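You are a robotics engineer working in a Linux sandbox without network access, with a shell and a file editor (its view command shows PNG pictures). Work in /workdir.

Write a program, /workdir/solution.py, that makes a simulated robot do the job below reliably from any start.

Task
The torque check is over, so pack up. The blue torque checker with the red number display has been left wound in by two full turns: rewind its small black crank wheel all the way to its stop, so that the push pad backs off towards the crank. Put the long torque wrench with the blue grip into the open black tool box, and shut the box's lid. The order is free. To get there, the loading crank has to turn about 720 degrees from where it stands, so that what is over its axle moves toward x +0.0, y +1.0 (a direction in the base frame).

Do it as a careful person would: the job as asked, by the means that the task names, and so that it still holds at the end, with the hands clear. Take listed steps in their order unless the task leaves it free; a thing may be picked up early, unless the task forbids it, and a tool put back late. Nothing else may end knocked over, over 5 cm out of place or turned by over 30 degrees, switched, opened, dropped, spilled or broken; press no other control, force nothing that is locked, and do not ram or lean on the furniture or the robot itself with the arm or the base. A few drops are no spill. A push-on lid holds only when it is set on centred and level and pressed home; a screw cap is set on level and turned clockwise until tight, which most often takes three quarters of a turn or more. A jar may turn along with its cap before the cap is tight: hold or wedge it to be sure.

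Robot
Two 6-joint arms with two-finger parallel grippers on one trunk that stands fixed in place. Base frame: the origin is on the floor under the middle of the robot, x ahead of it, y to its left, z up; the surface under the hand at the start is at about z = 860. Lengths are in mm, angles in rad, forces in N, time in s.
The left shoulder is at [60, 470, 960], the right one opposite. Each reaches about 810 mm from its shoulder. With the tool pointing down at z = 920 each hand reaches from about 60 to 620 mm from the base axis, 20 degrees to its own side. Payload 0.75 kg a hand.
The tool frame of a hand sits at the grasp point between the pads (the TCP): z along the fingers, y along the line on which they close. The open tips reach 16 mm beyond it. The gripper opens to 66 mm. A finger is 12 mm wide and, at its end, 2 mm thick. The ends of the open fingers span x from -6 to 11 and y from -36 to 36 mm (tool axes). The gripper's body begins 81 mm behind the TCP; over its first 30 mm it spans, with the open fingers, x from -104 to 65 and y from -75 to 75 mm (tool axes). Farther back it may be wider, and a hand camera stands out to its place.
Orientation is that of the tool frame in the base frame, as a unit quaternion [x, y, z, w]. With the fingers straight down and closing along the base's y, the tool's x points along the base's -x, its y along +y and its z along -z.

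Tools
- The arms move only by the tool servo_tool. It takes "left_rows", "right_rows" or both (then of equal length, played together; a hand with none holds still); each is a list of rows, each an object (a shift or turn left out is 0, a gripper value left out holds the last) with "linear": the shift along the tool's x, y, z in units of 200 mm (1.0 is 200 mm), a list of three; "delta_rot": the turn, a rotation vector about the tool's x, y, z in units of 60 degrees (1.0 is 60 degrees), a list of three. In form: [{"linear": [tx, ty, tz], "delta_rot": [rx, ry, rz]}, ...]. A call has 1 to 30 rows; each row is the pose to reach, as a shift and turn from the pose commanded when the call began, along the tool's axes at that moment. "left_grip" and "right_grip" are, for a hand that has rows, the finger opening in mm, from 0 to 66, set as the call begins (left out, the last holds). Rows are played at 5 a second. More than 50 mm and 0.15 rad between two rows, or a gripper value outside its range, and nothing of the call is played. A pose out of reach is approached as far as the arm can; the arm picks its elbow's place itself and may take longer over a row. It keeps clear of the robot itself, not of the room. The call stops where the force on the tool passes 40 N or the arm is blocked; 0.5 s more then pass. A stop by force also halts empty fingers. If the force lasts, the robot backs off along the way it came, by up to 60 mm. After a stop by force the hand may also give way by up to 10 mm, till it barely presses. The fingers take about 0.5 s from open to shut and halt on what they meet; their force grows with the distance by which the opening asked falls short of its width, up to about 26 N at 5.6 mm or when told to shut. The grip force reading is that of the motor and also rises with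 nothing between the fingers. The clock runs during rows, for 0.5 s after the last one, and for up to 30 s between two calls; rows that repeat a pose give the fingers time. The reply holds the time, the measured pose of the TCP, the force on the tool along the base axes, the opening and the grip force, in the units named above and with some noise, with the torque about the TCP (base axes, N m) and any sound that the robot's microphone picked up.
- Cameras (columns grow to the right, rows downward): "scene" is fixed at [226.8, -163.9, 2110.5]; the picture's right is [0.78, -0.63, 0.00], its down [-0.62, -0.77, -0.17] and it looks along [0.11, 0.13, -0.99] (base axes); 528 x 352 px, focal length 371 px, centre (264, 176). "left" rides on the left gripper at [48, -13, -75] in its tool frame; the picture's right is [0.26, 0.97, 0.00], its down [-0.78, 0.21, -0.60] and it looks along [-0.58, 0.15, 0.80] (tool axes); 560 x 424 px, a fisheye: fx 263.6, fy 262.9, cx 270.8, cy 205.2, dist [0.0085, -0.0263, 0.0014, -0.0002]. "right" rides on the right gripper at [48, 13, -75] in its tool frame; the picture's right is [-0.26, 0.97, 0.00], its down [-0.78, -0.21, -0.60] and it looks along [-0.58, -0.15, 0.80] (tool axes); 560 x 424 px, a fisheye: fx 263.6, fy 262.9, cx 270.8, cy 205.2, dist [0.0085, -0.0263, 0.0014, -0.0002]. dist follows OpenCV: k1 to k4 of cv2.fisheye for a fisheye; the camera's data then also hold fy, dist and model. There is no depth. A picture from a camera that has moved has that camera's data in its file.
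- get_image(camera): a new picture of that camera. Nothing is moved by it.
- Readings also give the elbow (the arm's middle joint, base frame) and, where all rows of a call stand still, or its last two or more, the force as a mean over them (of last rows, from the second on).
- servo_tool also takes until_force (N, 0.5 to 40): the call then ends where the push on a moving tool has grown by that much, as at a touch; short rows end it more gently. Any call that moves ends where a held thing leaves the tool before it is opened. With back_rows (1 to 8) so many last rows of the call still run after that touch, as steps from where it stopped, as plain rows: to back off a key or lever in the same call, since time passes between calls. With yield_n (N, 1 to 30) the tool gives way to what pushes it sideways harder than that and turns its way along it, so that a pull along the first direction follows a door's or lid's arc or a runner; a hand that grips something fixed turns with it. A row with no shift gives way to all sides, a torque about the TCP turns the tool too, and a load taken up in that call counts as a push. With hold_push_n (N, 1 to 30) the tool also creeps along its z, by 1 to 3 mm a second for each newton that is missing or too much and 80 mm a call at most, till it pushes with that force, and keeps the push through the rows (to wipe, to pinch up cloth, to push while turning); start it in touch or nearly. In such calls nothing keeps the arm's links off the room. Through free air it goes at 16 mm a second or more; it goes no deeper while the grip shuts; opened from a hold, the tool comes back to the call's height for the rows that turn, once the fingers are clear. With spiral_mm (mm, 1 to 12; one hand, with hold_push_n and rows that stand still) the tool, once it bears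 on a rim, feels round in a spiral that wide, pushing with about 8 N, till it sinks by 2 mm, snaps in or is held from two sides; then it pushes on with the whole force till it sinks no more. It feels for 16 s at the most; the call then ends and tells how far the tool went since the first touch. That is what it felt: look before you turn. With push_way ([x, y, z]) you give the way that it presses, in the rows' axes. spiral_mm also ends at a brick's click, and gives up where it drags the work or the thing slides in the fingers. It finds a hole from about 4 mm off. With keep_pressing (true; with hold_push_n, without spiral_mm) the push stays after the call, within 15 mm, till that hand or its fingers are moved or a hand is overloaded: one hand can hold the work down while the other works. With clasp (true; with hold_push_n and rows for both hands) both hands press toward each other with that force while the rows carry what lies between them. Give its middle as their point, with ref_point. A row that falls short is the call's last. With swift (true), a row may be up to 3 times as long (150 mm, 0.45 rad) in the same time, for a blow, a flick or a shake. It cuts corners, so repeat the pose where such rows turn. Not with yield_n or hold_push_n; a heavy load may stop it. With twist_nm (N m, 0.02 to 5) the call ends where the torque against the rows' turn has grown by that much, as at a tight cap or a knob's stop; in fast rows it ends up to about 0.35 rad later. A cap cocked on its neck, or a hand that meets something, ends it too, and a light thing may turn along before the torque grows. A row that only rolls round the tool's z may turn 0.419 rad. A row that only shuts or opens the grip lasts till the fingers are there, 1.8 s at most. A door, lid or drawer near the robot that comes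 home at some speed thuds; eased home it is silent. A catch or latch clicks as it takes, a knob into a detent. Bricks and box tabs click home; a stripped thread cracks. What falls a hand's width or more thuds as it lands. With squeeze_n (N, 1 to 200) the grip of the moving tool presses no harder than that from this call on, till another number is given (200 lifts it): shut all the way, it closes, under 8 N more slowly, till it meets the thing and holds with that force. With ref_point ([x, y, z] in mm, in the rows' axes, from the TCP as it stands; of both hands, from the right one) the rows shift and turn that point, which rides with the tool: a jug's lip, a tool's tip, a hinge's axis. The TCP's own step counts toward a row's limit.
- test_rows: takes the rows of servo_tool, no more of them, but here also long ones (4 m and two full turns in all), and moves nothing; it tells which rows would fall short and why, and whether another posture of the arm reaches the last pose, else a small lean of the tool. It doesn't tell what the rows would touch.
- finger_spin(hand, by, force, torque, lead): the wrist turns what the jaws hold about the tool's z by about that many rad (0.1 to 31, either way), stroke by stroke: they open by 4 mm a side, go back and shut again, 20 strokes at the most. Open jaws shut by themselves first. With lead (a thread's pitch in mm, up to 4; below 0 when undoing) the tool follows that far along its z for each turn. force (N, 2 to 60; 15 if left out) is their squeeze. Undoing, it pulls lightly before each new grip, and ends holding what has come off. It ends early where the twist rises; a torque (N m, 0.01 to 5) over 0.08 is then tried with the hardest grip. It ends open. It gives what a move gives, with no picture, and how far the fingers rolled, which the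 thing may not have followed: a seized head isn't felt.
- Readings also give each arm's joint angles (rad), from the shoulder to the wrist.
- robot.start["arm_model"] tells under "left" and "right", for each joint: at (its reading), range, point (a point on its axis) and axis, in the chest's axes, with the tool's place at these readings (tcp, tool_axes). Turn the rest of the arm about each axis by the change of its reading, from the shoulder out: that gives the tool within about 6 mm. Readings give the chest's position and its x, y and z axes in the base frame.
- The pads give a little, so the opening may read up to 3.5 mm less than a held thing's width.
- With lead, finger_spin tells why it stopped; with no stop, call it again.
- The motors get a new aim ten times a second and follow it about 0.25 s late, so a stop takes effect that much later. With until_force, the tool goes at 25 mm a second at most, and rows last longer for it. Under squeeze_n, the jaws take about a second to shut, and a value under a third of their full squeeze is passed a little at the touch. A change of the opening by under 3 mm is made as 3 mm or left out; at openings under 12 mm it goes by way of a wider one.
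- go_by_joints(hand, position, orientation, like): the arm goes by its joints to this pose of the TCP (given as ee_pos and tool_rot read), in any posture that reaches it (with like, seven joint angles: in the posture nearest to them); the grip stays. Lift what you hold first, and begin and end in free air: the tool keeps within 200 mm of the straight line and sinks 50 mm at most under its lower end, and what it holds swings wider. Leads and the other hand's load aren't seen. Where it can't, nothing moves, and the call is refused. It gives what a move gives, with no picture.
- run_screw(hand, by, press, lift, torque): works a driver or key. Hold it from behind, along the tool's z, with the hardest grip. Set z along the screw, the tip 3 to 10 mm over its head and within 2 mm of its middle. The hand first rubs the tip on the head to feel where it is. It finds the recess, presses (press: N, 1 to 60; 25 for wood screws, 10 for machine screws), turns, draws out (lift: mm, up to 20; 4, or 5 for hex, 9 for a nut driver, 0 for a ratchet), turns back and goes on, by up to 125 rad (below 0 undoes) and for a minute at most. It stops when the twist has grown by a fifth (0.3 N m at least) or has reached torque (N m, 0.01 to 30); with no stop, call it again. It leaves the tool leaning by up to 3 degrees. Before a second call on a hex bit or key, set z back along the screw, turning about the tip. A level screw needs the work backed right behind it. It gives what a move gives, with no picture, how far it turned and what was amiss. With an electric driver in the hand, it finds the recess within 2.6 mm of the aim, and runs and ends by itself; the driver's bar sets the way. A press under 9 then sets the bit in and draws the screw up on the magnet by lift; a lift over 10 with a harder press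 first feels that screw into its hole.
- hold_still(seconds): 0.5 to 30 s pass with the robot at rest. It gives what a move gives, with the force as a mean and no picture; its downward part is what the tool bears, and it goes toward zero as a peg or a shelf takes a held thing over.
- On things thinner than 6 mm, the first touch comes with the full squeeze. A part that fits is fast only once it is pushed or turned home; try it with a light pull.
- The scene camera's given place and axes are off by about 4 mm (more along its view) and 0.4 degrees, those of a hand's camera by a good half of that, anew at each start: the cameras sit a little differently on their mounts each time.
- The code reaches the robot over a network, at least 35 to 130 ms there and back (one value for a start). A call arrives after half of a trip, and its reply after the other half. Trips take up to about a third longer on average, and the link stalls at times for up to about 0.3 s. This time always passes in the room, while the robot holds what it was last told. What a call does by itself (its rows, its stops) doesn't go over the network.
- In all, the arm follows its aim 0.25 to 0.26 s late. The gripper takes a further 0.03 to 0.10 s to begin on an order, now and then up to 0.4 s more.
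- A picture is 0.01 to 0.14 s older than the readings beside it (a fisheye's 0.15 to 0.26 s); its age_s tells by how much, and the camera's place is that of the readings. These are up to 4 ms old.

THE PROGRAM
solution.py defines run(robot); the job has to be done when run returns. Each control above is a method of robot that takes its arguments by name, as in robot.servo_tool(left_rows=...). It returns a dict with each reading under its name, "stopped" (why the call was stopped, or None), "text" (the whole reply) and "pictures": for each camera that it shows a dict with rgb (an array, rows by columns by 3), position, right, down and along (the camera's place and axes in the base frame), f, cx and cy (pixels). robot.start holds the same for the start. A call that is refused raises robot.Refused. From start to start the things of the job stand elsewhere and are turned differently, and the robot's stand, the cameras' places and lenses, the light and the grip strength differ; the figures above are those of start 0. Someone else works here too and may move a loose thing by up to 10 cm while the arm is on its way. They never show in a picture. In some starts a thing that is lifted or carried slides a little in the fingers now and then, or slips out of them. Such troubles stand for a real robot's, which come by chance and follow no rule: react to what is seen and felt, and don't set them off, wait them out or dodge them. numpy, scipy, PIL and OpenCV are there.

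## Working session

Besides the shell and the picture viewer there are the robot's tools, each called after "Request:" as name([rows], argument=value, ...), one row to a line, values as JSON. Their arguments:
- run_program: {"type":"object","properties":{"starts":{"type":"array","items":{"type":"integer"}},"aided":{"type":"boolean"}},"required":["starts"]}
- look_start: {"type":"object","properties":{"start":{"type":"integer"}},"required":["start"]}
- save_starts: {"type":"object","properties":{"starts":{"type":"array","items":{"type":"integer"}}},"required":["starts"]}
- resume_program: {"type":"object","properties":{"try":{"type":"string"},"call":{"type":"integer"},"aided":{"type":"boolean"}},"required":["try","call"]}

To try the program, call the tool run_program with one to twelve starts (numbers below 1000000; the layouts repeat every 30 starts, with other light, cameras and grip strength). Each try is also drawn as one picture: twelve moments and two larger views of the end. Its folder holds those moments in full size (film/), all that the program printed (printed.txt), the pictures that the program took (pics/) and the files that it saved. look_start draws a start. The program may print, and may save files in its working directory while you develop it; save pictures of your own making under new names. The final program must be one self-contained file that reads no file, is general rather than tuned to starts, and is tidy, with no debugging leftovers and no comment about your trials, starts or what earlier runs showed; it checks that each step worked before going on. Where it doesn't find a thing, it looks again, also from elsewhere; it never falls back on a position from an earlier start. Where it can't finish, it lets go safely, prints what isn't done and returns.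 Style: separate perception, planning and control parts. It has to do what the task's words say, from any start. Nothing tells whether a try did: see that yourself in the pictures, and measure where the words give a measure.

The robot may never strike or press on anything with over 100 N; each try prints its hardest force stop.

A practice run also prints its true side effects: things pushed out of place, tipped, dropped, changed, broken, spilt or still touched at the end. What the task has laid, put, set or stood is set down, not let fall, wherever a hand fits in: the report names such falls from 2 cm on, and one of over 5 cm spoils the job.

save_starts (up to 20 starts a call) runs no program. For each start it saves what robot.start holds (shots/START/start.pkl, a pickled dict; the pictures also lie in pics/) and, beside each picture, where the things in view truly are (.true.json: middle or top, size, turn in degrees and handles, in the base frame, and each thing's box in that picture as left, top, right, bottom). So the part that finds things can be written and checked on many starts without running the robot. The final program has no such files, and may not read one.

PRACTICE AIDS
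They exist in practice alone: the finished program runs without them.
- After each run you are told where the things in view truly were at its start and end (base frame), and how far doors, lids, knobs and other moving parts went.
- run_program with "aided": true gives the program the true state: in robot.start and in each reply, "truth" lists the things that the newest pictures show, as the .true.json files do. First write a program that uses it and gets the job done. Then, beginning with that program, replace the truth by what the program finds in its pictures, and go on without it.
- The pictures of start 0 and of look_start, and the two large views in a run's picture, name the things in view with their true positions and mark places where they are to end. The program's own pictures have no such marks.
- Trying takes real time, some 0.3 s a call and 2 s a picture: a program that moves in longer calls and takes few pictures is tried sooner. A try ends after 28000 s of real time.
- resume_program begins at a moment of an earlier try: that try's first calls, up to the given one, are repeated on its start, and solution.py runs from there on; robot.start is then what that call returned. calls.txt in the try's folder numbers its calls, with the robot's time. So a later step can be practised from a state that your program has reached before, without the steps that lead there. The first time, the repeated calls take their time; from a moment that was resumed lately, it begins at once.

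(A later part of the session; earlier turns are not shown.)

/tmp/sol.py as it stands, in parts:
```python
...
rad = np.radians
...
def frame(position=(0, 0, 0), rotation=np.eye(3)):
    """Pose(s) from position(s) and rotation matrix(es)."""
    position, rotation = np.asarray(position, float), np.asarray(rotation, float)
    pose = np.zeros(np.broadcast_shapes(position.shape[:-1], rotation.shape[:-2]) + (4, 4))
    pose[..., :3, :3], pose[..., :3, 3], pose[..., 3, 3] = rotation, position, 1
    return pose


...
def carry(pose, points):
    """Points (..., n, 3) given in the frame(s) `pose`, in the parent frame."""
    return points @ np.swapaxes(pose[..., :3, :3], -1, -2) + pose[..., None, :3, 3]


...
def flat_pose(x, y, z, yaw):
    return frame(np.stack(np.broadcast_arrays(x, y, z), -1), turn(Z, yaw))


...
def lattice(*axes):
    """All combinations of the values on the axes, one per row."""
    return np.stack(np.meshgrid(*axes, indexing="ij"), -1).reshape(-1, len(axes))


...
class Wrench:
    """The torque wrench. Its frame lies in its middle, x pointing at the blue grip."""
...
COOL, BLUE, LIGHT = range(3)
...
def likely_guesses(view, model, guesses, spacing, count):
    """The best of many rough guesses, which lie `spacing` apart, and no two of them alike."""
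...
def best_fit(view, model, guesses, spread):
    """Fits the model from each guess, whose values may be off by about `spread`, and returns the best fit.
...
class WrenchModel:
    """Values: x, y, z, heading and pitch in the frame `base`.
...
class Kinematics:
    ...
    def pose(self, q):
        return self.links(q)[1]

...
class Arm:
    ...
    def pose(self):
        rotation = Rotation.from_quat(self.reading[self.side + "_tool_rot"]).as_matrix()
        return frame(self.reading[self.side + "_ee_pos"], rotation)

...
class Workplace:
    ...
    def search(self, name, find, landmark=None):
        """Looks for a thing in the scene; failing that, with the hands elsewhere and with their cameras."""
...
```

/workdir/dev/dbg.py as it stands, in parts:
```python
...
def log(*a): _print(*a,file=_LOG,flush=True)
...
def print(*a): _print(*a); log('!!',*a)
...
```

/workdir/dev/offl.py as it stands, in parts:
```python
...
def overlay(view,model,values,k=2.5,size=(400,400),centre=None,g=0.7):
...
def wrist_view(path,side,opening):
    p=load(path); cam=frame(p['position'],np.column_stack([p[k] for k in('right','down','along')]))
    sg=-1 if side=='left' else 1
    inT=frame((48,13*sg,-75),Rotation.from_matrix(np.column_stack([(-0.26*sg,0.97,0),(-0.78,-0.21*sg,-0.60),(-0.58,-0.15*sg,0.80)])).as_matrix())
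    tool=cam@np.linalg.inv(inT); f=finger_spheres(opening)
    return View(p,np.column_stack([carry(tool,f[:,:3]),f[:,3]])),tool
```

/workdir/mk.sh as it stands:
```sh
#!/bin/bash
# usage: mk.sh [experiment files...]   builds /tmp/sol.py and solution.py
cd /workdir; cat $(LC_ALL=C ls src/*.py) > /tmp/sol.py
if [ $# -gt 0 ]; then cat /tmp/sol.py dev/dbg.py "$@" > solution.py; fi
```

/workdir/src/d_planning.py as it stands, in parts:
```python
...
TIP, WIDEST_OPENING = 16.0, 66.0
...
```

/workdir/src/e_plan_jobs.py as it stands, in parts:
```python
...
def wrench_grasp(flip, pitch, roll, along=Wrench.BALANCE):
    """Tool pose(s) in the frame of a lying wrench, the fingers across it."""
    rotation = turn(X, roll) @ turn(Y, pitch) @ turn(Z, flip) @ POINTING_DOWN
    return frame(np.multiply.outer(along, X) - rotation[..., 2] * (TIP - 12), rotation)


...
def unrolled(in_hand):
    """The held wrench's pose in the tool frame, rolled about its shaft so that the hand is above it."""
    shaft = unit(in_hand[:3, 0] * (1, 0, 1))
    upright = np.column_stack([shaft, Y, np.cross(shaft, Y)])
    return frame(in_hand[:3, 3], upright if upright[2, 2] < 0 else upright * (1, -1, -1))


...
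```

```bash
cd /workdir; ls runs/046_start189/pics/*right.png | tr '\n' ' '; head -32 runs/046_start166/log.txt | grep -v 'find_checker\|find_box' | cut -c1-150; cd dev; cat > t_189.py <<'E'
from offl import *
import glob
fs=sorted(glob.glob('/workdir/runs/046_start189/pics/*right.png'))[1:]
W=[(436.5,-109.2,176.1),(437.6,-105.9,174.5),(441.1,-97.7,173.2),(442.7,-91.1,172.8),(446,-86,172.5)]
ims=[]
for i in (1,4):
    v,tool=wrist_view(fs[i],'right',50); w=Wrench(flat_pose(*W[i][:2],873,rad(W[i][2])))
    m=WrenchModel(COOL,base=w.pose); offsets, turns = np.arange(-36, 37, 6), rad(np.arange(-12, 13, 3))
    g=likely_guesses(v,m,lattice(offsets, offsets, [0], turns, turns[1::3]), (6, 6, 1, rad(3), 1), 4)
    f=best_fit(v,m,g,(8,8,0,.05,.06)); print(f, carry(np.linalg.inv(w.pose),np.array([v.pose[:3,3],tool[:3,3]])))
    ims.append(overlay(v,m,f.values,k=1.3,size=(640,540),centre=(280,212),g=0.8))
cv2.imwrite('/tmp/a.png',np.hstack(ims))
E
python t_189.py
```

```text
runs/046_start189/pics/000_right.png runs/046_start189/pics/011_right.png runs/046_start189/pics/036_right.png runs/046_start189/pics/062_right.png runs/046_start189/pics/090_right.png runs/046_start189/pics/114_right.png runs/046_start189/pics/158_right.png runs/046_start189/pics/212_right.png runs/046_start189/pics/214_right.png   # find_wrench [ 497.3 -418.2  873. ] 2.5  w81 q0.61  w0 q0.00 
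  # plan_pick 6 right z[ 0.41 -0.31 -0.86] x[-0.9 -0.1 -0.4]
8 r take>approach>grip 4 [ 300.3 -469.8 1158.7] o49.9 F [-3 -1 -4] e1.39  W[497, -413, 873] 4/0 p0 B[456, -112] -35 L105.0
10 r approach>travel>travel 10 [ 496.9 -417.4  986.8] o49.9 F [1 0 6] e1.60  W[497, -413, 873] 4/0 p0 B[456, -112] -35 L105.0
  # find_wrench None w18 q0.61  w0 q0.00 
!! Trouble: the wrench is not where it was
17 r withdraw>travel>travel 10 [ 299.5 -469.1 1161.7] o49.9 F [ 2  2 -7] e1.38  W[497, -413, 873] 4/0 p0 B[456, -112] -35 L105.0
  # find_wrench [ 497.2 -418.2  873. ] 2.5  w81 q0.61  w0 q0.00 
  # plan_pick 6 right z[ 0.41 -0.31 -0.86] x[-0.9 -0.1 -0.4]
25 r take>approach>grip 4 [ 298.5 -469.1 1164.2] o49.9 F [ 5  1 -2] e1.38  W[497, -413, 873] 4/0 p0 B[456, -112] -35 L105.0
28 r approach>travel>travel 10 [ 496.8 -417.8  985.5] o49.9 F [2 0 6] e1.61  W[497, -413, 873] 4/0 p0 B[456, -112] -35 L105.0
  # find_wrench None w18 q0.63  w0 q0.00 
33 r approach>settle>move 4 [ 496.8 -417.8  930.4] o49.9 F [ 2 -1  6] e1.71  W[529, -375, 873] 5/0 p0 B[456, -112] -35 L105.0
  # find_wrench None w78 q0.33  w0 q0.00 
  # sight_lying_wrench None w19 q0.16 [-5.54 14.24  0.    0.23 -0.14]
38 r approach>settle>move 1 [ 498.  -416.3  921.3] o49.9 F [0 1 6] e1.72  W[549, -351, 873] 5/0 p0 B[456, -112] -35 L105.0
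39 r take>come_down>grip 4 [ 498.1 -417.3  919.6] o40.0 F [-2  0  4] e1.73  W[549, -351, 873] 5/0 p0 B[456, -112] -35 L105.0
41 r take>come_down>move 3 [ 498.3 -417.3  898.4] o40.0 F [1 1 6] e1.75  W[549, -351, 873] 5/0 p0 B[456, -112] -35 L105.0
41 r take>come_down>touch_down 1 [ 499.1 -417.1  894.6] o40.0 F [1 2 6] e1.76  W[549, -351, 873] 5/0 p0 B[456, -112] -35 L105.0
42 r take>come_down>touch_down 1 [ 499.4 -417.8  890.4] o40.0 F [1 2 8] e1.76  W[549, -351, 873] 5/0 p0 B[456, -112] -35 L105.0
43 r take>come_down>touch_down 1 [ 499.5 -418.   886.1] o40.0 F [1 1 7] e1.76  W[549, -351, 873] 5/0 p0 B[456, -112] -35 L105.0
44 r take>come_down>touch_down 1 [ 499.6 -418.   884.3] o39.7 F [ 0  2 11] e1.77  W[549, -351, 873] 5/0 p0 B[456, -112] -35 L105.0
44 r take>come_down>touch_down 1 [ 499.7 -417.9  884.1] o39.4 F [-4  1 16] e1.77  W[549, -351, 873] 5/0 p0 B[456, -112] -35 L105.0
45 r take>come_down>touch_down 1 [ 500.  -417.6  883.5] o38.6 F [-6  2 24] e1.77  W[549, -351, 873] 5/0 p0 B[456, -112] -35 L105.0
46 r come_down>touch_down>relax 1 [ 500.1 -417.6  884. ] o39.4 F [-5  0  1] e1.77  W[549, -351, 873] 5/0 p0 B[456, -112] -35 L105.0
Fit(values=array([-3.35, -5.21,  0.  , -0.12, -0.07]), weight=np.float64(59.0), quality=np.float64(0.5515944270764367)) [[ 48.17  25.53 128.9 ]
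 [  0.62   1.98  56.22]]
Fit(values=array([ 2.16, -1.95,  0.  , -0.09, -0.09]), weight=np.float64(77.0), quality=np.float64(0.4913864631157417)) [[-98.08  40.95 134.9 ]
 [-78.69   2.08  56.1 ]]
```

View /tmp/a.png

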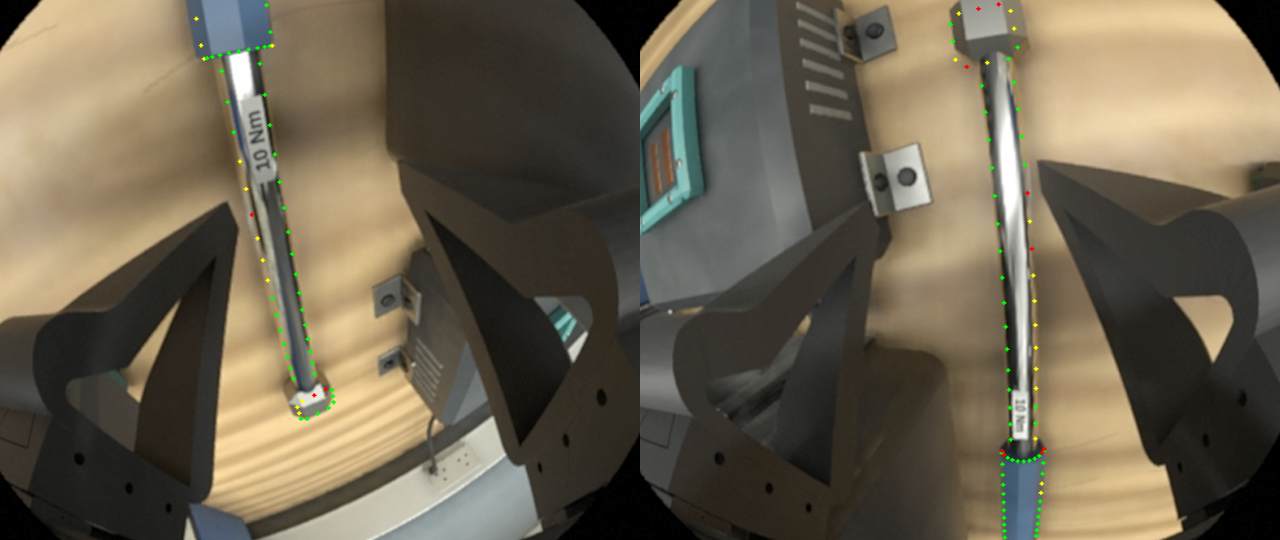

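```bash
cd /workdir; python - <<'E'
def sub(f,a,b):
    t=open(f).read(); assert t.count(a)==1,(f,a,t.count(a)); open(f,'w').write(t.replace(a,b))
sub('src/e_plan_jobs.py','''the fingers across it."""''','''the fingers across it and their tips evenly astride it."""''')
sub('src/e_plan_jobs.py','''- rotation[..., 2] * (TIP - 12), rotation)''','''- rotation[..., 2] * (TIP - 12, TIP, TIP - 12), rotation)''')
sub('src/e_plan_jobs.py','''    return frame(in_hand[:3, 3], upright if''','''    return frame(in_hand[:3, 3] * (1, 0, 1), upright if''')
E
./mk.sh dev/none.py; grep -n 'TIP' src/d_planning.py | head; cd dev; cat t_plan.py | head -30; python t_plan.py w 0 1 2 3 4 5 6 7 8 9 10 11 12 13 14 15 16 17 18 19 2>&1 | cut -c1-200
```

```text
58:TIP, WIDEST_OPENING = 16.0, 66.0
97:    solids = blocks(tool, (-115, 65, -75, 75, -235, -75), (-30, 30, -62, 62, -75, TIP))
from offl import *
what=sys.argv[1]
tl=lambda P: int(np.degrees(np.arccos(min(1,-P[2,2]))))
for s in map(int,sys.argv[2:]):
    st=start(s); box,wr,ch=things(truth_of(s)); kins,q=kins_of(st)
    fixed={sd:ch.solids()+BENCH_SOLIDS+ch.surroundings()+arm_solids(kins[other[sd]],q[other[sd]]) for sd in kins}
    sol={sd:fixed[sd]+box.solids() for sd in kins}
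    t=time.time(); out=[s,box.pose[:2,3].round(),int(np.degrees(heading(box.pose)))]
    if 'w' in what:
        r,side,g=plan_pick(kins,wr,box,sol); out+=['pick %.0f'%r,side]
        if side:
            K=kins[side]; inh=np.linalg.inv(g); up=shifted(wr.pose@g,Z*LOOK_HEIGHT); rt,path=plan_placing(K,box,inh,sol[side],K.joints(up))
            out+=[g[:3,2],'place %.0f'%rt,'tip %.0f'%np.degrees(np.arcsin((path[0]@inh)[2,0]))]
            if np.isfinite(rt): out+=['cl %.0f elbow %.2f'%(clearance(K,K.joints(path),hand_spheres(30,False),sol[side]).min(),(K.joints(path)[:,2]-K.crook).min())]
    if 'l' in what:
        r,side,p=plan_tipping(kins,q,box,fixed); K=kins[side]; out+=['tip %.0f'%r,side[0],tl(p[0]),(np.linalg.inv(box.lid_pose())@p[1])[:3,3].round(),'len %.0f el %.2f'%(np.linalg.norm(p[-1,:3,3]-p[1,:3,3]),(K.joints(p)[:,2]-K.crook).min())]
        r,side,p=plan_pressing(kins,q,replace(box,lid=0.04),fixed); out+=['| press %.0f'%r,side[0],tl(p[0])]
    if 'c' in what:
        sh=replace(box,lid=0.0); r,side,a=plan_cranking(kins,ch,{sd:BENCH_SOLIDS+ch.surroundings()+arm_solids(kins[other[sd]],q[other[sd]])+sh.solids() for sd in kins}); out+=['| crank %.0f'%r,side[0],int(np.degrees(np.arctan2(-a[1,2],-a[2,2]))),int(np.degrees(np.arcsin(a[0,2]))),a[0,0]<0]
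    print(*out,'t %.1f'%(time.time()-t))
0 [ 447. -216.] -18 pick 22 right [ 0.14  0.17 -0.98] place 22 tip 14 cl 23 elbow 1.06 t 2.0
1 [421. -66.] -74 pick 14 right [ 0.53 -0.15 -0.84] place 21 tip 14 cl 23 elbow 0.89 t 1.0
2 [406.  97.] 85 pick 15 right [ 0.64  0.   -0.77] place 17 tip 30 cl 23 elbow 0.77 t 0.6
3 [329.  70.] -89 pick 14 right [ 0.28 -0.25 -0.93] place 14 tip 30 cl 23 elbow 0.74 t 0.9
4 [440.   9.] 91 pick 9 right [-0.53  0.07 -0.84] place 7 tip -30 cl 17 elbow 0.83 t 0.6
5 [464. 134.] -103 pick -8 right [-0.71  0.06 -0.7 ] place -10 tip -30 cl 9 elbow 0.56 t 0.3
6 [404. 151.] -101 pick 6 right [-0.64  0.   -0.77] place 4 tip -30 cl 23 elbow 0.55 t 0.3
7 [395. -60.] -97 pick 22 right [-0.28 -0.08 -0.96] place 22 tip -14 cl 23 elbow 0.95 t 1.1
8 [424. 110.] -88 pick 4 right [-0.64 -0.13 -0.75] place 4 tip -30 cl 23 elbow 0.59 t 0.3
9 [383. 160.] 82 pick -2 right [-0.64 -0.2  -0.74] place 5 tip -30 cl 23 elbow 0.56 t 0.3
10 [470. -84.] 79 pick 14 right [-0.41  0.   -0.91] place 12 tip -22 cl 17 elbow 0.89 t 0.6
11 [319. 112.] 89 pick 20 right [ 0.53  0.   -0.85] place 20 tip 22 cl 23 elbow 0.78 t 0.7
12 [414.  20.] -89 pick 21 right [-0.53  0.   -0.85] place 21 tip -14 cl 23 elbow 0.77 t 0.9
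13 [411.   2.] -86 pick 20 right [-0.41  0.   -0.91] place 19 tip -22 cl 23 elbow 0.78 t 0.8
14 [363. -80.] -89 pick 23 right [ 0.   -0.09 -1.  ] place 22 tip -14 cl 23 elbow 0.80 t 1.6
15 [431. 106.] -98 pick 3 right [ 0.64  0.2  -0.74] place 10 tip 30 cl 23 elbow 0.68 t 0.4
16 [ 456. -112.] -35 pick 15 right [ 0.41  0.   -0.91] place 12 tip 14 cl 17 elbow 0.78 t 0.8
17 [388. 107.] 85 pick 16 right [ 0.64  0.   -0.77] place 16 tip 30 cl 23 elbow 0.80 t 0.9
18 [431. -70.] 58 pick 19 right [ 0.   -0.34 -0.94] place 19 tip -30 cl 23 elbow 0.76 t 0.8
19 [415. -48.] -89 pick 22 right [ 0.41  0.   -0.91] place 21 tip 14 cl 23 elbow 0.89 t 1.2
```

Request:
run_program(starts=[189,219,183,198,195,181,188,185], aided=true)

```text
start 189: the program ran to its end; ended at 516 s after 247 calls; force stops 0; side effects: none; picture: runs/047_start189/film.png
truly, at the start (base frame, mm): loading crank middle [458.0, 420.0, 919.0], turned to 720.0 degrees (shut 0.0, open 1080.0); torque wrench middle [441.0, -108.0, 873.0], turned 177.0 degrees; tool box middle [383.0, 160.0, 921.0], turned 82.0 degrees; tool box lid middle [210.0, 183.0, 1077.0], turned to 105.0 degrees (shut 0.0, open 105.0); torque checker push pad middle [574.0, 420.0, 919.0], slid to -0.0 (shut 0.0, open 26.0); red rag middle [403.0, -701.0, 861.0], its own corners [[274.0, -638.0, 861.0], [336.0, -825.0, 862.0], [525.0, -763.0, 861.0], [463.0, -576.0, 861.0]], 100% lying open; tool battery middle [500.0, -238.0, 892.0], turned -90.0 degrees
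truly, at the end (base frame, mm): loading crank middle [458.0, 420.0, 919.0], turned to 0.0 degrees (shut 0.0, open 1080.0); tool box middle [383.0, 160.0, 922.0], turned 83.0 degrees; tool box lid middle [384.0, 160.0, 1027.0], turned to -0.0 degrees (shut 0.0, open 105.0); torque checker screw nut middle [519.0, 420.0, 919.0], slid to 0.0 (shut -1.0, open 37.0); torque checker push pad middle [550.0, 420.0, 919.0], slid to -0.0 (shut 0.0, open 26.0); red rag middle [403.0, -701.0, 861.0], its own corners [[274.0, -638.0, 861.0], [336.0, -825.0, 862.0], [525.0, -763.0, 861.0], [463.0, -576.0, 861.0]], 100% lying open; tool battery middle [500.0, -238.0, 892.0], turned -90.0 degrees
truly, parts that move: loading crank turns from 0 (shut) to 1080 (open) degrees: 720 at the start, -0 to 720 on the way, 0 at the end; tool box lid turns from 0 (shut) to 105 (open) degrees: 105 at the start, -0 to 105 on the way, -0 at the end; torque checker push pad slides from 0 (shut) to 26 (open) mm: -0 at the start, -0 to -0 on the way, -0 at the end; battery charger power switch turns from 0 (shut) to 90 (open) degrees: 0 at the start, 0 to 0 on the way, 0 at the end; twelve millimetre brass bolt drawer slides from 0 (shut) to 126 (open) mm: 0 at the start, 0 to 0 on the way, 0 at the end; thirty millimetre black bolt drawer slides from 0 (shut) to 126 (open) mm: 0 at the start, 0 to 0 on the way, 0 at the end; twelve millimetre black bolt drawer slides from 0 (shut) to 126 (open) mm: 0 at the start, 0 to 0 on the way, 0 at the end; thirty millimetre stainless bolt drawer slides from 0 (shut) to 126 (open) mm: 0 at the start, 0 to 0 on the way, 0 at the end
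All done.

start 219: the program ran to its end; ended at 495 s after 241 calls; force stops 0; side effects: none; picture: runs/047_start219/film.png
truly, at the start (base frame, mm): loading crank middle [458.0, 420.0, 919.0], turned to 720.0 degrees (shut 0.0, open 1080.0); torque wrench middle [441.0, -108.0, 873.0], turned 177.0 degrees; tool box middle [383.0, 160.0, 921.0], turned 82.0 degrees; tool box lid middle [210.0, 183.0, 1077.0], turned to 105.0 degrees (shut 0.0, open 105.0); torque checker push pad middle [574.0, 420.0, 919.0], slid to -0.0 (shut 0.0, open 26.0); red rag middle [403.0, -701.0, 861.0], its own corners [[274.0, -638.0, 861.0], [336.0, -825.0, 862.0], [525.0, -763.0, 861.0], [463.0, -576.0, 861.0]], 100% lying open; tool battery middle [500.0, -238.0, 892.0], turned -90.0 degrees
truly, at the end (base frame, mm): loading crank middle [458.0, 420.0, 919.0], turned to 0.0 degrees (shut 0.0, open 1080.0); tool box middle [384.0, 167.0, 922.0], turned 83.0 degrees; tool box lid middle [385.0, 167.0, 1027.0], turned to -0.0 degrees (shut 0.0, open 105.0); torque checker screw nut middle [519.0, 420.0, 919.0], slid to 0.0 (shut -1.0, open 37.0); torque checker push pad middle [550.0, 420.0, 919.0], slid to -0.0 (shut 0.0, open 26.0); red rag middle [403.0, -701.0, 861.0], its own corners [[274.0, -638.0, 861.0], [336.0, -825.0, 862.0], [525.0, -763.0, 861.0], [463.0, -576.0, 861.0]], 100% lying open; tool battery middle [500.0, -238.0, 892.0], turned -90.0 degrees
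truly, parts that move: loading crank turns from 0 (shut) to 1080 (open) degrees: 720 at the start, -0 to 720 on the way, 0 at the end; tool box lid turns from 0 (shut) to 105 (open) degrees: 105 at the start, -0 to 105 on the way, -0 at the end; torque checker push pad slides from 0 (shut) to 26 (open) mm: -0 at the start, -0 to -0 on the way, -0 at the end; battery charger power switch turns from 0 (shut) to 90 (open) degrees: 0 at the start, 0 to 0 on the way, 0 at the end; thirty millimetre black bolt drawer slides from 0 (shut) to 126 (open) mm: 0 at the start, 0 to 0 on the way, 0 at the end; twelve millimetre brass bolt drawer slides from 0 (shut) to 126 (open) mm: 0 at the start, 0 to 0 on the way, 0 at the end; twelve millimetre black bolt drawer slides from 0 (shut) to 126 (open) mm: 0 at the start, 0 to 0 on the way, 0 at the end; torque checker screw nut slides from -1 (shut) to 37 (open) mm: 8.7 at the start, -0 to 8.7 on the way, 0 at the end
All done.

start 183: the program ran to its end; ended at 646 s after 321 calls; force stops 1, the hardest at 46 N; side effects: none; picture: runs/047_start183/film.png
truly, at the start (base frame, mm): loading crank middle [458.0, 470.0, 919.0], turned to 720.0 degrees (shut 0.0, open 1080.0); torque wrench middle [400.0, -204.0, 873.0], turned 177.0 degrees; tool box middle [329.0, 70.0, 921.0], turned -90.0 degrees; tool box lid middle [504.0, 70.0, 1077.0], turned to 105.0 degrees (shut 0.0, open 105.0); tool battery middle [464.0, -350.0, 892.0], turned -90.0 degrees; red rag middle [403.0, -651.0, 861.0], its own corners [[274.0, -588.0, 861.0], [336.0, -775.0, 862.0], [525.0, -713.0, 861.0], [463.0, -526.0, 861.0]], 100% lying open; torque checker push pad middle [574.0, 470.0, 919.0], slid to -0.0 (shut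 0.0, open 26.0)
truly, at the end (base frame, mm): loading crank middle [458.0, 470.0, 919.0], turned to -0.0 degrees (shut 0.0, open 1080.0); torque wrench middle [335.0, 68.0, 877.0], turned -91.0 degrees; tool box middle [329.0, 70.0, 922.0], turned -90.0 degrees; tool box lid middle [328.0, 70.0, 1027.0], turned to -0.0 degrees (shut 0.0, open 105.0); torque checker screw nut middle [518.0, 470.0, 919.0], slid to -0.0 (shut -1.0, open 37.0); tool battery middle [464.0, -350.0, 892.0], turned -90.0 degrees; torque checker push pad middle [550.0, 470.0, 919.0], slid to -0.0 (shut 0.0, open 26.0); red rag middle [403.0, -651.0, 861.0], its own corners [[274.0, -588.0, 861.0], [336.0, -775.0, 862.0], [525.0, -713.0, 861.0], [463.0, -526.0, 861.0]], 100% lying open
truly, parts that move: loading crank turns from 0 (shut) to 1080 (open) degrees: 720 at the start, -0 to 720 on the way, -0 at the end; tool box lid turns from 0 (shut) to 105 (open) degrees: 105 at the start, -0 to 105 on the way, -0 at the end; torque checker push pad slides from 0 (shut) to 26 (open) mm: -0 at the start, -0 to -0 on the way, -0 at the end; battery charger power switch turns from 0 (shut) to 90 (open) degrees: 0 at the start, 0 to 0 on the way, 0 at the end; thirty millimetre black bolt drawer slides from 0 (shut) to 126 (open) mm: 0 at the start, 0 to 0 on the way, 0 at the end; twelve millimetre black bolt drawer slides from 0 (shut) to 126 (open) mm: 0 at the start, 0 to 0 on the way, 0 at the end; twelve millimetre brass bolt drawer slides from 0 (shut) to 126 (open) mm: 0 at the start, 0 to 0 on the way, 0 at the end; thirty millimetre stainless bolt drawer slides from 0 (shut) to 126 (open) mm: 0 at the start, 0 to 0 on the way, 0 at the end
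Trouble: the wrench is not where it was
Trouble: the right arm was stopped: stopped in row 9 (right hand): the held thing left the tool; the commanded pose is now the measured one
All done.

start 198: the program ran to its end; ended at 673 s after 361 calls; force stops 0; side effects: none; picture: runs/047_start198/film.png
truly, at the start (base frame, mm): loading crank middle [508.0, 220.0, 919.0], turned to 720.0 degrees (shut 0.0, open 1080.0); torque wrench middle [498.0, -350.0, 873.0], turned -171.0 degrees; tool box middle [431.0, -70.0, 921.0], turned 58.0 degrees; tool box lid middle [282.0, 21.0, 1077.0], turned to 105.0 degrees (shut 0.0, open 105.0); tool battery middle [550.0, -474.0, 892.0], turned -90.0 degrees
truly, at the end (base frame, mm): loading crank middle [508.0, 220.0, 919.0], turned to 0.0 degrees (shut 0.0, open 1080.0); tool box middle [431.0, -70.0, 922.0], turned 58.0 degrees; tool box lid middle [432.0, -71.0, 1027.0], turned to -0.0 degrees (shut 0.0, open 105.0); tool battery middle [550.0, -474.0, 892.0], turned -90.0 degrees; torque checker screw nut middle [569.0, 220.0, 919.0], slid to 0.0 (shut -1.0, open 37.0)
truly, parts that move: loading crank turns from 0 (shut) to 1080 (open) degrees: 720 at the start, -0 to 720 on the way, 0 at the end; tool box lid turns from 0 (shut) to 105 (open) degrees: 105 at the start, -0 to 105 on the way, -0 at the end; battery charger power switch turns from 0 (shut) to 90 (open) degrees: 0 at the start, 0 to 0 on the way, 0 at the end; thirty millimetre black bolt drawer slides from 0 (shut) to 126 (open) mm: 0 at the start, 0 to 0 on the way, 0 at the end; twelve millimetre black bolt drawer slides from 0 (shut) to 126 (open) mm: 0 at the start, 0 to 0 on the way, 0 at the end; twelve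 millimetre brass bolt drawer slides from 0 (shut) to 126 (open) mm: 0 at the start, 0 to 0 on the way, 0 at the end; thirty millimetre stainless bolt drawer slides from 0 (shut) to 126 (open) mm: 0 at the start, 0 to 0 on the way, 0 at the end; sixteen millimetre brass bolt drawer slides from 0 (shut) to 126 (open) mm: 0 at the start, 0 to 0 on the way, 0 at the end
Trouble: the right arm was stopped: stopped in row 9 (right hand): the held thing left the tool; the commanded pose is now the measured one
Trouble: the wrench is not in the fingers
All done.

start 195: the program ran to its end; ended at 556 s after 270 calls; force stops 0; side effects: none; picture: runs/047_start195/film.png
truly, at the start (base frame, mm): loading crank middle [508.0, 470.0, 919.0], turned to 720.0 degrees (shut 0.0, open 1080.0); torque wrench middle [515.0, -184.0, 873.0], turned -13.0 degrees; tool box middle [431.0, 106.0, 921.0], turned -98.0 degrees; tool box lid middle [604.0, 82.0, 1077.0], turned to 105.0 degrees (shut 0.0, open 105.0); red rag middle [453.0, -651.0, 861.0], its own corners [[324.0, -588.0, 861.0], [386.0, -775.0, 862.0], [575.0, -713.0, 861.0], [513.0, -526.0, 861.0]], 100% lying open; tool battery middle [550.0, -299.0, 892.0], turned -90.0 degrees; torque checker push pad middle [624.0, 470.0, 919.0], slid to -0.0 (shut 0.0, open 26.0)
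truly, at the end (base frame, mm): loading crank middle [508.0, 470.0, 919.0], turned to -0.0 degrees (shut 0.0, open 1080.0); torque wrench middle [435.0, 99.0, 877.0], turned 81.0 degrees; tool box middle [431.0, 106.0, 922.0], turned -98.0 degrees; tool box lid middle [430.0, 106.0, 1027.0], turned to -0.0 degrees (shut 0.0, open 105.0); torque checker screw nut middle [568.0, 470.0, 919.0], slid to -0.0 (shut -1.0, open 37.0); red rag middle [453.0, -651.0, 861.0], its own corners [[324.0, -588.0, 861.0], [386.0, -775.0, 862.0], [575.0, -713.0, 861.0], [513.0, -526.0, 861.0]], 100% lying open; torque checker push pad middle [600.0, 470.0, 919.0], slid to -0.0 (shut 0.0, open 26.0); tool battery middle [550.0, -299.0, 892.0], turned -90.0 degrees
truly, parts that move: loading crank turns from 0 (shut) to 1080 (open) degrees: 720 at the start, -0 to 720 on the way, -0 at the end; tool box lid turns from 0 (shut) to 105 (open) degrees: 105 at the start, -0 to 105 on the way, -0 at the end; torque checker push pad slides from 0 (shut) to 26 (open) mm: -0 at the start, -0 to -0 on the way, -0 at the end; thirty millimetre black bolt drawer slides from 0 (shut) to 126 (open) mm: 0 at the start, 0 to 0 on the way, 0 at the end; twelve millimetre black bolt drawer slides from 0 (shut) to 126 (open) mm: 0 at the start, 0 to 0 on the way, 0 at the end; twelve millimetre brass bolt drawer slides from 0 (shut) to 126 (open) mm: 0 at the start, 0 to 0 on the way, 0 at the end; thirty millimetre stainless bolt drawer slides from 0 (shut) to 126 (open) mm: 0 at the start, 0 to 0 on the way, 0 at the end; thirty-five millimetre black bolt drawer slides from 0 (shut) to 126 (open) mm: 0 at the start, 0 to 0 on the way, 0 at the end
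All done.

start 181: the program ran to its end; ended at 476 s after 230 calls; force stops 0; side effects: none; picture: runs/047_start181/film.png
truly, at the start (base frame, mm): loading crank middle [508.0, 420.0, 919.0], turned to 720.0 degrees (shut 0.0, open 1080.0); torque wrench middle [424.0, -356.0, 873.0], turned 167.0 degrees; tool box middle [421.0, -66.0, 921.0], turned -74.0 degrees; tool box lid middle [589.0, -18.0, 1077.0], turned to 105.0 degrees (shut 0.0, open 105.0); tool battery middle [550.0, -466.0, 892.0], turned -90.0 degrees; torque checker push pad middle [624.0, 420.0, 919.0], slid to -0.0 (shut 0.0, open 26.0); red rag middle [453.0, -701.0, 861.0], its own corners [[324.0, -638.0, 861.0], [386.0, -825.0, 862.0], [575.0, -763.0, 861.0], [513.0, -576.0, 861.0]], 100% lying open
truly, at the end (base frame, mm): loading crank middle [508.0, 420.0, 919.0], turned to -0.0 degrees (shut 0.0, open 1080.0); torque wrench middle [421.0, -59.0, 877.0], turned -73.0 degrees; tool box middle [421.0, -66.0, 922.0], turned -74.0 degrees; tool box lid middle [420.0, -66.0, 1027.0], turned to -0.0 degrees (shut 0.0, open 105.0); torque checker screw nut middle [568.0, 420.0, 919.0], slid to -0.0 (shut -1.0, open 37.0); tool battery middle [550.0, -466.0, 892.0], turned -90.0 degrees; torque checker push pad middle [600.0, 420.0, 919.0], slid to -0.0 (shut 0.0, open 26.0); red rag middle [453.0, -701.0, 861.0], its own corners [[324.0, -638.0, 861.0], [386.0, -825.0, 862.0], [575.0, -763.0, 861.0], [513.0, -576.0, 861.0]], 100% lying open
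truly, parts that move: loading crank turns from 0 (shut) to 1080 (open) degrees: 720 at the start, -0 to 720 on the way, -0 at the end; tool box lid turns from 0 (shut) to 105 (open) degrees: 105 at the start, -0 to 105 on the way, -0 at the end; torque checker push pad slides from 0 (shut) to 26 (open) mm: -0 at the start, -0 to -0 on the way, -0 at the end; thirty millimetre black bolt drawer slides from 0 (shut) to 126 (open) mm: 0 at the start, 0 to 0 on the way, 0 at the end; twelve millimetre black bolt drawer slides from 0 (shut) to 126 (open) mm: 0 at the start, 0 to 0 on the way, 0 at the end; thirty-five millimetre black bolt drawer slides from 0 (shut) to 126 (open) mm: 0 at the start, 0 to 0 on the way, 0 at the end; sixteen millimetre black bolt drawer slides from 0 (shut) to 126 (open) mm: 0 at the start, 0 to 0 on the way, 0 at the end; twelve millimetre brass bolt drawer slides from 0 (shut) to 126 (open) mm: 0 at the start, 0 to 0 on the way, 0 at the end
Trouble: the wrench is not where it was
All done.

start 188: the program ran to its end; ended at 625 s after 294 calls; force stops 0; side effects: none; picture: runs/047_start188/film.png
truly, at the start (base frame, mm): loading crank middle [558.0, 420.0, 919.0], turned to 720.0 degrees (shut 0.0, open 1080.0); torque wrench middle [536.0, -183.0, 873.0], turned 173.0 degrees; tool box middle [424.0, 110.0, 921.0], turned -88.0 degrees; tool box lid middle [598.0, 115.0, 1077.0], turned to 105.0 degrees (shut 0.0, open 105.0); red rag middle [503.0, -701.0, 861.0], its own corners [[374.0, -638.0, 861.0], [436.0, -825.0, 862.0], [625.0, -763.0, 861.0], [563.0, -576.0, 861.0]], 100% lying open; tool battery middle [600.0, -301.0, 892.0], turned -90.0 degrees; torque checker push pad middle [674.0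, 420.0, 919.0], slid to -0.0 (shut 0.0, open 26.0)
truly, at the end (base frame, mm): loading crank middle [558.0, 420.0, 919.0], turned to -0.0 degrees (shut 0.0, open 1080.0); tool box middle [424.0, 110.0, 922.0], turned -88.0 degrees; tool box lid middle [423.0, 110.0, 1027.0], turned to -0.0 degrees (shut 0.0, open 105.0); torque checker screw nut middle [618.0, 420.0, 919.0], slid to -0.0 (shut -1.0, open 37.0); torque checker push pad middle [650.0, 420.0, 919.0], slid to -0.0 (shut 0.0, open 26.0); red rag middle [503.0, -701.0, 861.0], its own corners [[374.0, -638.0, 861.0], [436.0, -825.0, 862.0], [625.0, -763.0, 861.0], [563.0, -576.0, 861.0]], 100% lying open; tool battery middle [600.0, -301.0, 892.0], turned -90.0 degrees
truly, parts that move: loading crank turns from 0 (shut) to 1080 (open) degrees: 720 at the start, -0 to 720 on the way, -0 at the end; tool box lid turns from 0 (shut) to 105 (open) degrees: 105 at the start, -0 to 105 on the way, -0 at the end; torque checker push pad slides from 0 (shut) to 26 (open) mm: -0 at the start, -0 to -0 on the way, -0 at the end; thirty millimetre black bolt drawer slides from 0 (shut) to 126 (open) mm: 0 at the start, 0 to 0 on the way, 0 at the end; twelve millimetre black bolt drawer slides from 0 (shut) to 126 (open) mm: 0 at the start, 0 to 0 on the way, 0 at the end; twelve millimetre brass bolt drawer slides from 0 (shut) to 126 (open) mm: 0 at the start, 0 to 0 on the way, 0 at the end; thirty millimetre stainless bolt drawer slides from 0 (shut) to 126 (open) mm: 0 at the start, 0 to 0 on the way, 0 at the end; thirty-five millimetre black bolt drawer slides from 0 (shut) to 126 (open) mm: 0 at the start, 0 to 0 on the way, 0 at the end
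Trouble: the fingers are not on the wrench's shaft
All done.

start 185: the program ran to its end; ended at 557 s after 259 calls; force stops 1, the hardest at 40 N; side effects: none; picture: runs/047_start185/film.png
truly, at the start (base frame, mm): loading crank middle [558.0, 420.0, 919.0], turned to 720.0 degrees (shut 0.0, open 1080.0); torque wrench middle [514.0, -233.0, 873.0], turned -168.0 degrees; tool box middle [464.0, 134.0, 921.0], turned -103.0 degrees; tool box lid middle [634.0, 94.0, 1077.0], turned to 105.0 degrees (shut 0.0, open 105.0); tool battery middle [600.0, -341.0, 892.0], turned -90.0 degrees; red rag middle [503.0, -701.0, 861.0], its own corners [[374.0, -638.0, 861.0], [436.0, -825.0, 862.0], [625.0, -763.0, 861.0], [563.0, -576.0, 861.0]], 100% lying open; torque checker push pad middle [674.0, 420.0, 919.0], slid to -0.0 (shut 0.0, open 26.0)
truly, at the end (base frame, mm): loading crank middle [558.0, 420.0, 919.0], turned to 0.0 degrees (shut 0.0, open 1080.0); tool box middle [464.0, 134.0, 922.0], turned -103.0 degrees; tool box lid middle [463.0, 134.0, 1027.0], turned to -0.0 degrees (shut 0.0, open 105.0); torque checker screw nut middle [619.0, 420.0, 919.0], slid to 0.0 (shut -1.0, open 37.0); tool battery middle [600.0, -341.0, 892.0], turned -90.0 degrees; torque checker push pad middle [650.0, 420.0, 919.0], slid to -0.0 (shut 0.0, open 26.0); red rag middle [503.0, -701.0, 861.0], its own corners [[374.0, -638.0, 861.0], [436.0, -825.0, 862.0], [625.0, -763.0, 861.0], [563.0, -576.0, 861.0]], 100% lying open
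truly, parts that move: loading crank turns from 0 (shut) to 1080 (open) degrees: 720 at the start, -0 to 720 on the way, 0 at the end; tool box lid turns from 0 (shut) to 105 (open) degrees: 105 at the start, -0 to 105 on the way, -0 at the end; torque checker push pad slides from 0 (shut) to 26 (open) mm: -0 at the start, -0 to -0 on the way, -0 at the end; thirty millimetre black bolt drawer slides from 0 (shut) to 126 (open) mm: 0 at the start, 0 to 0 on the way, 0 at the end; twelve millimetre black bolt drawer slides from 0 (shut) to 126 (open) mm: 0 at the start, 0 to 0 on the way, 0 at the end; twelve millimetre brass bolt drawer slides from 0 (shut) to 126 (open) mm: 0 at the start, 0 to 0 on the way, 0 at the end; thirty millimetre stainless bolt drawer slides from 0 (shut) to 126 (open) mm: 0 at the start, 0 to 0 on the way, 0 at the end; battery charger power switch turns from 0 (shut) to 90 (open) degrees: 0 at the start, 0 to 0 on the way, 0 at the end
Trouble: the wrench is not where it was
All done.
```

```bash
cd /workdir; for s in 183 198; do echo == $s; grep -B7 -A1 'held thing left' runs/047_start$s/log.txt | cut -c1-150 | sed 's/ B\[.*L105.0//'; grep 'plan_pick' runs/047_start$s/log.txt | cut -c1-80; done; echo; grep -B9 'not in the fingers' runs/047_start198/log.txt | cut -c1-130; echo; grep -B3 'not on the wrench' runs/047_start188/log.txt | cut -c1-130; grep 'stopped in' runs/047_start183/log.txt runs/047_start185/log.txt | grep force | cut -c1-200
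```

```text
== 183
172 r take>regrip>move 6 [ 361.1 -274.2  883.9] o37.2 F [-11  -7   0] e2.03  W[371, -279, 873] 178/0 p0
174 r regrip>pinch>grip 4 [ 362.4 -274.9  884.8] o27.2 F [-6 -3  2] e2.02  W[371, -279, 873] 178/0 p0
175 r regrip>pinch>touch_down 1 [ 365.4 -274.6  882.3] o27.2 F [1 3 7] e2.03  W[371, -279, 873] 178/0 p0
176 r regrip>pinch>touch_down 1 [ 365.3 -274.5  881. ] o27.2 F [ 1  1 17] e2.03  W[371, -279, 873] 178/0 p0
176 r regrip>pinch>touch_down 1 [ 365.5 -274.4  880.8] o27.8 F [-2 -1 29] e2.03  W[371, -279, 873] 178/0 p0
177 r pinch>touch_down>relax 1 [ 365.2 -274.4  881.3] o27.5 F [-10  -4   0] e2.03  W[371, -279, 873] 178/0 p0
179 r regrip>pinch>grip 4 [ 365.3 -274.6  881.5] o15.5 F [-7 -5  0] e2.03  W[371, -278, 873] 178/0 p0
182 r lift>move 10 [ 366.  -274.   979.1] o0.0 F [-3 -2 -2] e1.86  W[370, -282, 873] 178/0 p0 stopped in row 9 (right hand): the
!! Trouble: the right arm was stopped: stopped in row 9 (right hand): the held thing left the tool; the commanded pose is now the measured one
185 r withdraw>travel>travel 13 [ 299.1 -469.8 1160.5] o0.0 F [ 1  2 -8] e1.40  W[370, -282, 873] 178/0 p0
  # plan_pick 15 right z[-0.28 -0.25 -0.93] x[ 1.  -0.1 -0.3]
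  # plan_pick 2 right z[-0.41  0.39 -0.83] x[ 0.9  0.2 -0.4]
  # plan_pick 17 right z[-0.28 -0.08 -0.96] x[ 1.  -0.  -0.3]
  # plan_pick 17 right z[-0.41 -0.16 -0.9 ] x[ 0.9 -0.1 -0.4]
== 198
84 r take>regrip>move 7 [ 495.5 -360.5  882.5] o36.8 F [-21  -4  -1] e1.14  W[499, -355, 873] -171/0 p0
86 r regrip>pinch>grip 4 [ 496.2 -361.   883.1] o26.9 F [-19  -3   0] e1.13  W[499, -355, 873] -171/0 p0
86 r regrip>pinch>touch_down 1 [ 498.2 -362.5  881.7] o26.9 F [4 2 6] e1.13  W[499, -355, 873] -171/0 p0
87 r regrip>pinch>touch_down 1 [ 497.6 -363.5  877.9] o26.9 F [10  1 11] e1.14  W[499, -355, 873] -171/0 p0
88 r regrip>pinch>touch_down 1 [ 497.8 -363.6  877.7] o26.9 F [11 -1 18] e1.14  W[499, -355, 873] -171/0 p0
89 r pinch>touch_down>relax 1 [ 497.5 -363.5  877.9] o26.7 F [-4  0 -2] e1.14  W[499, -355, 873] -171/0 p0
90 r regrip>pinch>grip 4 [ 497.5 -363.3  878.2] o15.2 F [-3  0  0] e1.14  W[500, -361, 873] -171/1 p0
93 r lift>move 15 [ 498.1 -363.9  962.7] o0.0 F [-6 -2 -3] e0.99  W[500, -365, 873] -168/0 p0 stopped in row 9 (right hand): the
!! Trouble: the right arm was stopped: stopped in row 9 (right hand): the held thing left the tool; the commanded pose is now the measured one
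99 r withdraw>travel>travel 26 [ 293.1 -472.4 1162. ] o0.0 F [12  1  9] e1.40  W[500, -365, 873] -168/0 p0
  # plan_pick 15 right z[ 0.28 -0.08 -0.96] x[1.  0.  0.3]
  # plan_pick 18 right z[-0.41 -0.16 -0.9 ] x[ 0.9 -0.1 -0.4]
  # plan_pick 4 right z[-0.14  0.5  -0.86] x[ 1.   0.1 -0.1]
  # plan_pick 16 right z[-0.28  0.25 -0.93] x[ 1.   0.1 -0.3]

133 r come_down>touch_down>relax 1 [ 488.1 -364.7  879.2] o39.8 F [4 1 0] e1.83  W[542, -418, 873] -167/0 p0 B[431, -70] 58 L105.0
135 r come_down>pinch>grip 4 [ 488.5 -365.2  879.4] o26.7 F [-3  1 -2] e1.83  W[542, -418, 873] -167/0 p0 B[431, -70] 58 L105.0
136 r come_down>pinch>touch_down 1 [ 489.2 -364.6  877.4] o26.5 F [ 0 -1 13] e1.84  W[542, -418, 873] -167/0 p0 B[431, -70] 58 L10
136 r come_down>pinch>touch_down 1 [ 489.4 -364.6  877.3] o26.5 F [-4 -1 20] e1.84  W[542, -418, 873] -167/0 p0 B[431, -70] 58 L10
137 r come_down>pinch>touch_down 1 [ 489.7 -364.8  877.1] o26.0 F [-10  -4  27] e1.84  W[542, -418, 873] -167/0 p0 B[431, -70] 58 
138 r pinch>touch_down>relax 1 [ 489.2 -364.4  877.5] o26.7 F [ 0  0 -1] e1.84  W[542, -418, 873] -167/0 p0 B[431, -70] 58 L105.0
140 r come_down>pinch>grip 4 [ 489.7 -364.6  877.8] o0.0 F [ 3  0 -1] e1.84  W[542, -418, 873] -167/0 p0 B[431, -70] 58 L105.0
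141 r take>leave>grip 4 [ 489.3 -362.5  878.6] o39.8 F [2 2 0] e1.84  W[542, -418, 873] -167/0 p0 B[431, -70] 58 L105.0
143 r take>leave>move 5 [ 490.6 -363.1  939.2] o40.0 F [ -1   0 -11] e1.75  W[542, -418, 873] -167/0 p0 B[431, -70] 58 L105.0
!! Trouble: the wrench is not in the fingers

42 r come_down>pinch>grip 4 [ 538.9 -204.3  882.6] o24.8 F [2 1 0] e1.56  W[612, -218, 873] 174/0 p0 B[424, 110] -88 L105.0
43 r take>leave>grip 4 [ 538.6 -202.6  884. ] o40.0 F [-6 -4 -2] e1.55  W[612, -217, 873] 174/0 p0 B[424, 110] -88 L105.0
45 r take>leave>move 5 [ 539.2 -202.2  944.1] o40.0 F [  0  -2 -10] e1.48  W[612, -217, 873] 174/0 p0 B[424, 110] -88 L105.0
!! Trouble: the fingers are not on the wrench's shaft
runs/047_start183/log.txt:230 r regrip>pinch>touch_down 1 [ 327.9 -273.6  882.6] o27.5 F [-6 -2  3] e2.24  W[371, -278, 873] 177/0 p0 B[329, 70] -90 L105.0 stopped in row 1 (right hand): the force on 
runs/047_start185/log.txt:144 r lay_in_box 56 [461.4 115.1 898.9] o15.3 F [ 2  3 -1] e0.51  W[468, 122, 901] -104/10 p1 B[464, 134] -103 L105.0 stopped in row 26 (right hand): the force on the tool pa
```

```bash
cd /workdir; cat > dev/t_slip.py <<'E'
import glob,re
for d in sorted(glob.glob('/workdir/runs/03[1-9]*')+glob.glob('/workdir/runs/04*')):
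    try: L=open(d+'/log.txt').read().split('\n')
    except: continue
    z=None;out=[]
    for i,l in enumerate(L):
        m=re.search(r'plan_pick (-?\d+) (\w+) z\[(.*?)\]',l)
        if m: z=[float(x) for x in m.group(3).split()]
        if re.match(r'\d+ . lift>move',l):
            p=re.search(r'\[\s*([-\d.]+)\s+([-\d.]+)\s+([-\d.]+)\s*\] o([\d.]+)',L[i-1]); 
            rest=' '.join(L[i:i+40]); k=rest.find('back_out'); rest=rest[:k] if k>0 else rest
            slip='SLIP' if 'left the tool' in l else 'LOST' if float(re.search(r'\] o([\d.]+)',l).group(1))<10 else ''
            out.append('p%.2f r%.2f z%s o%s %s'%(z[0],z[1],p.group(3),p.group(4),slip))
    if any(abs(float(o.split()[1][1:]))>0.14 or 'S' in o for o in out): print(d[14:],' | '.join(out))
E
python dev/t_slip.py
```

```text
032_start30 p0.14 r0.17 z881.2 o15.2 
032_start31 p0.28 r-0.17 z881.8 o15.2 
032_start33 p0.28 r-0.25 z879.5 o15.1 
033_start46 p0.41 r-0.31 z882.6 o15.3 
033_start49 p0.41 r0.00 z881. o15.4 SLIP | p0.28 r-0.08 z880.4 o15.4 
036_start96 p-0.64 r0.00 z876.2 o15.4 SLIP | p-0.64 r0.00 z876.3 o15.4 SLIP | p-0.64 r0.00 z876.8 o15.7 
037_start60 p0.00 r0.17 z879.1 o15.1 
038_start105 p0.64 r0.00 z877.9 o15.4 SLIP | p0.64 r0.00 z878. o15.7 
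038_start93 p-0.28 r-0.33 z885.8 o15.1 
042_start155 p-0.64 r0.20 z883.3 o15.3 
043_start150 p0.14 r0.17 z881.1 o15.2 
043_start153 p-0.28 r-0.25 z884.1 o15.1 
043_start154 p-0.64 r0.07 z877.7 o15.4 SLIP | p-0.64 r0.07 z877.6 o15.4 
043_start157 p0.14 r-0.34 z880.8 o15.1 
047_start183 p-0.28 r-0.08 z881.5 o15.5 SLIP | p-0.41 r-0.16 z884.2 o15.2 
047_start198 p0.28 r-0.08 z878.2 o15.2 SLIP | p-0.28 r0.25 z883.2 o15.2 
047_start219 p-0.64 r-0.20 z874.9 o15.2 
```

```bash
cd /workdir && python dev/t_lint.py; ./mk.sh; wc -l /tmp/sol.py; awk 'length>120' /tmp/sol.py | head; ls
```

```text
unused: ['_', '__init__', 'run']
unused local solids {'values'}
unused local solids {'values'}
1793 /tmp/sol.py
dev
lg.py
mk.sh
mont.py
old
pics
runs
shots
show_truth.py
solution.py
src
start0
v
```

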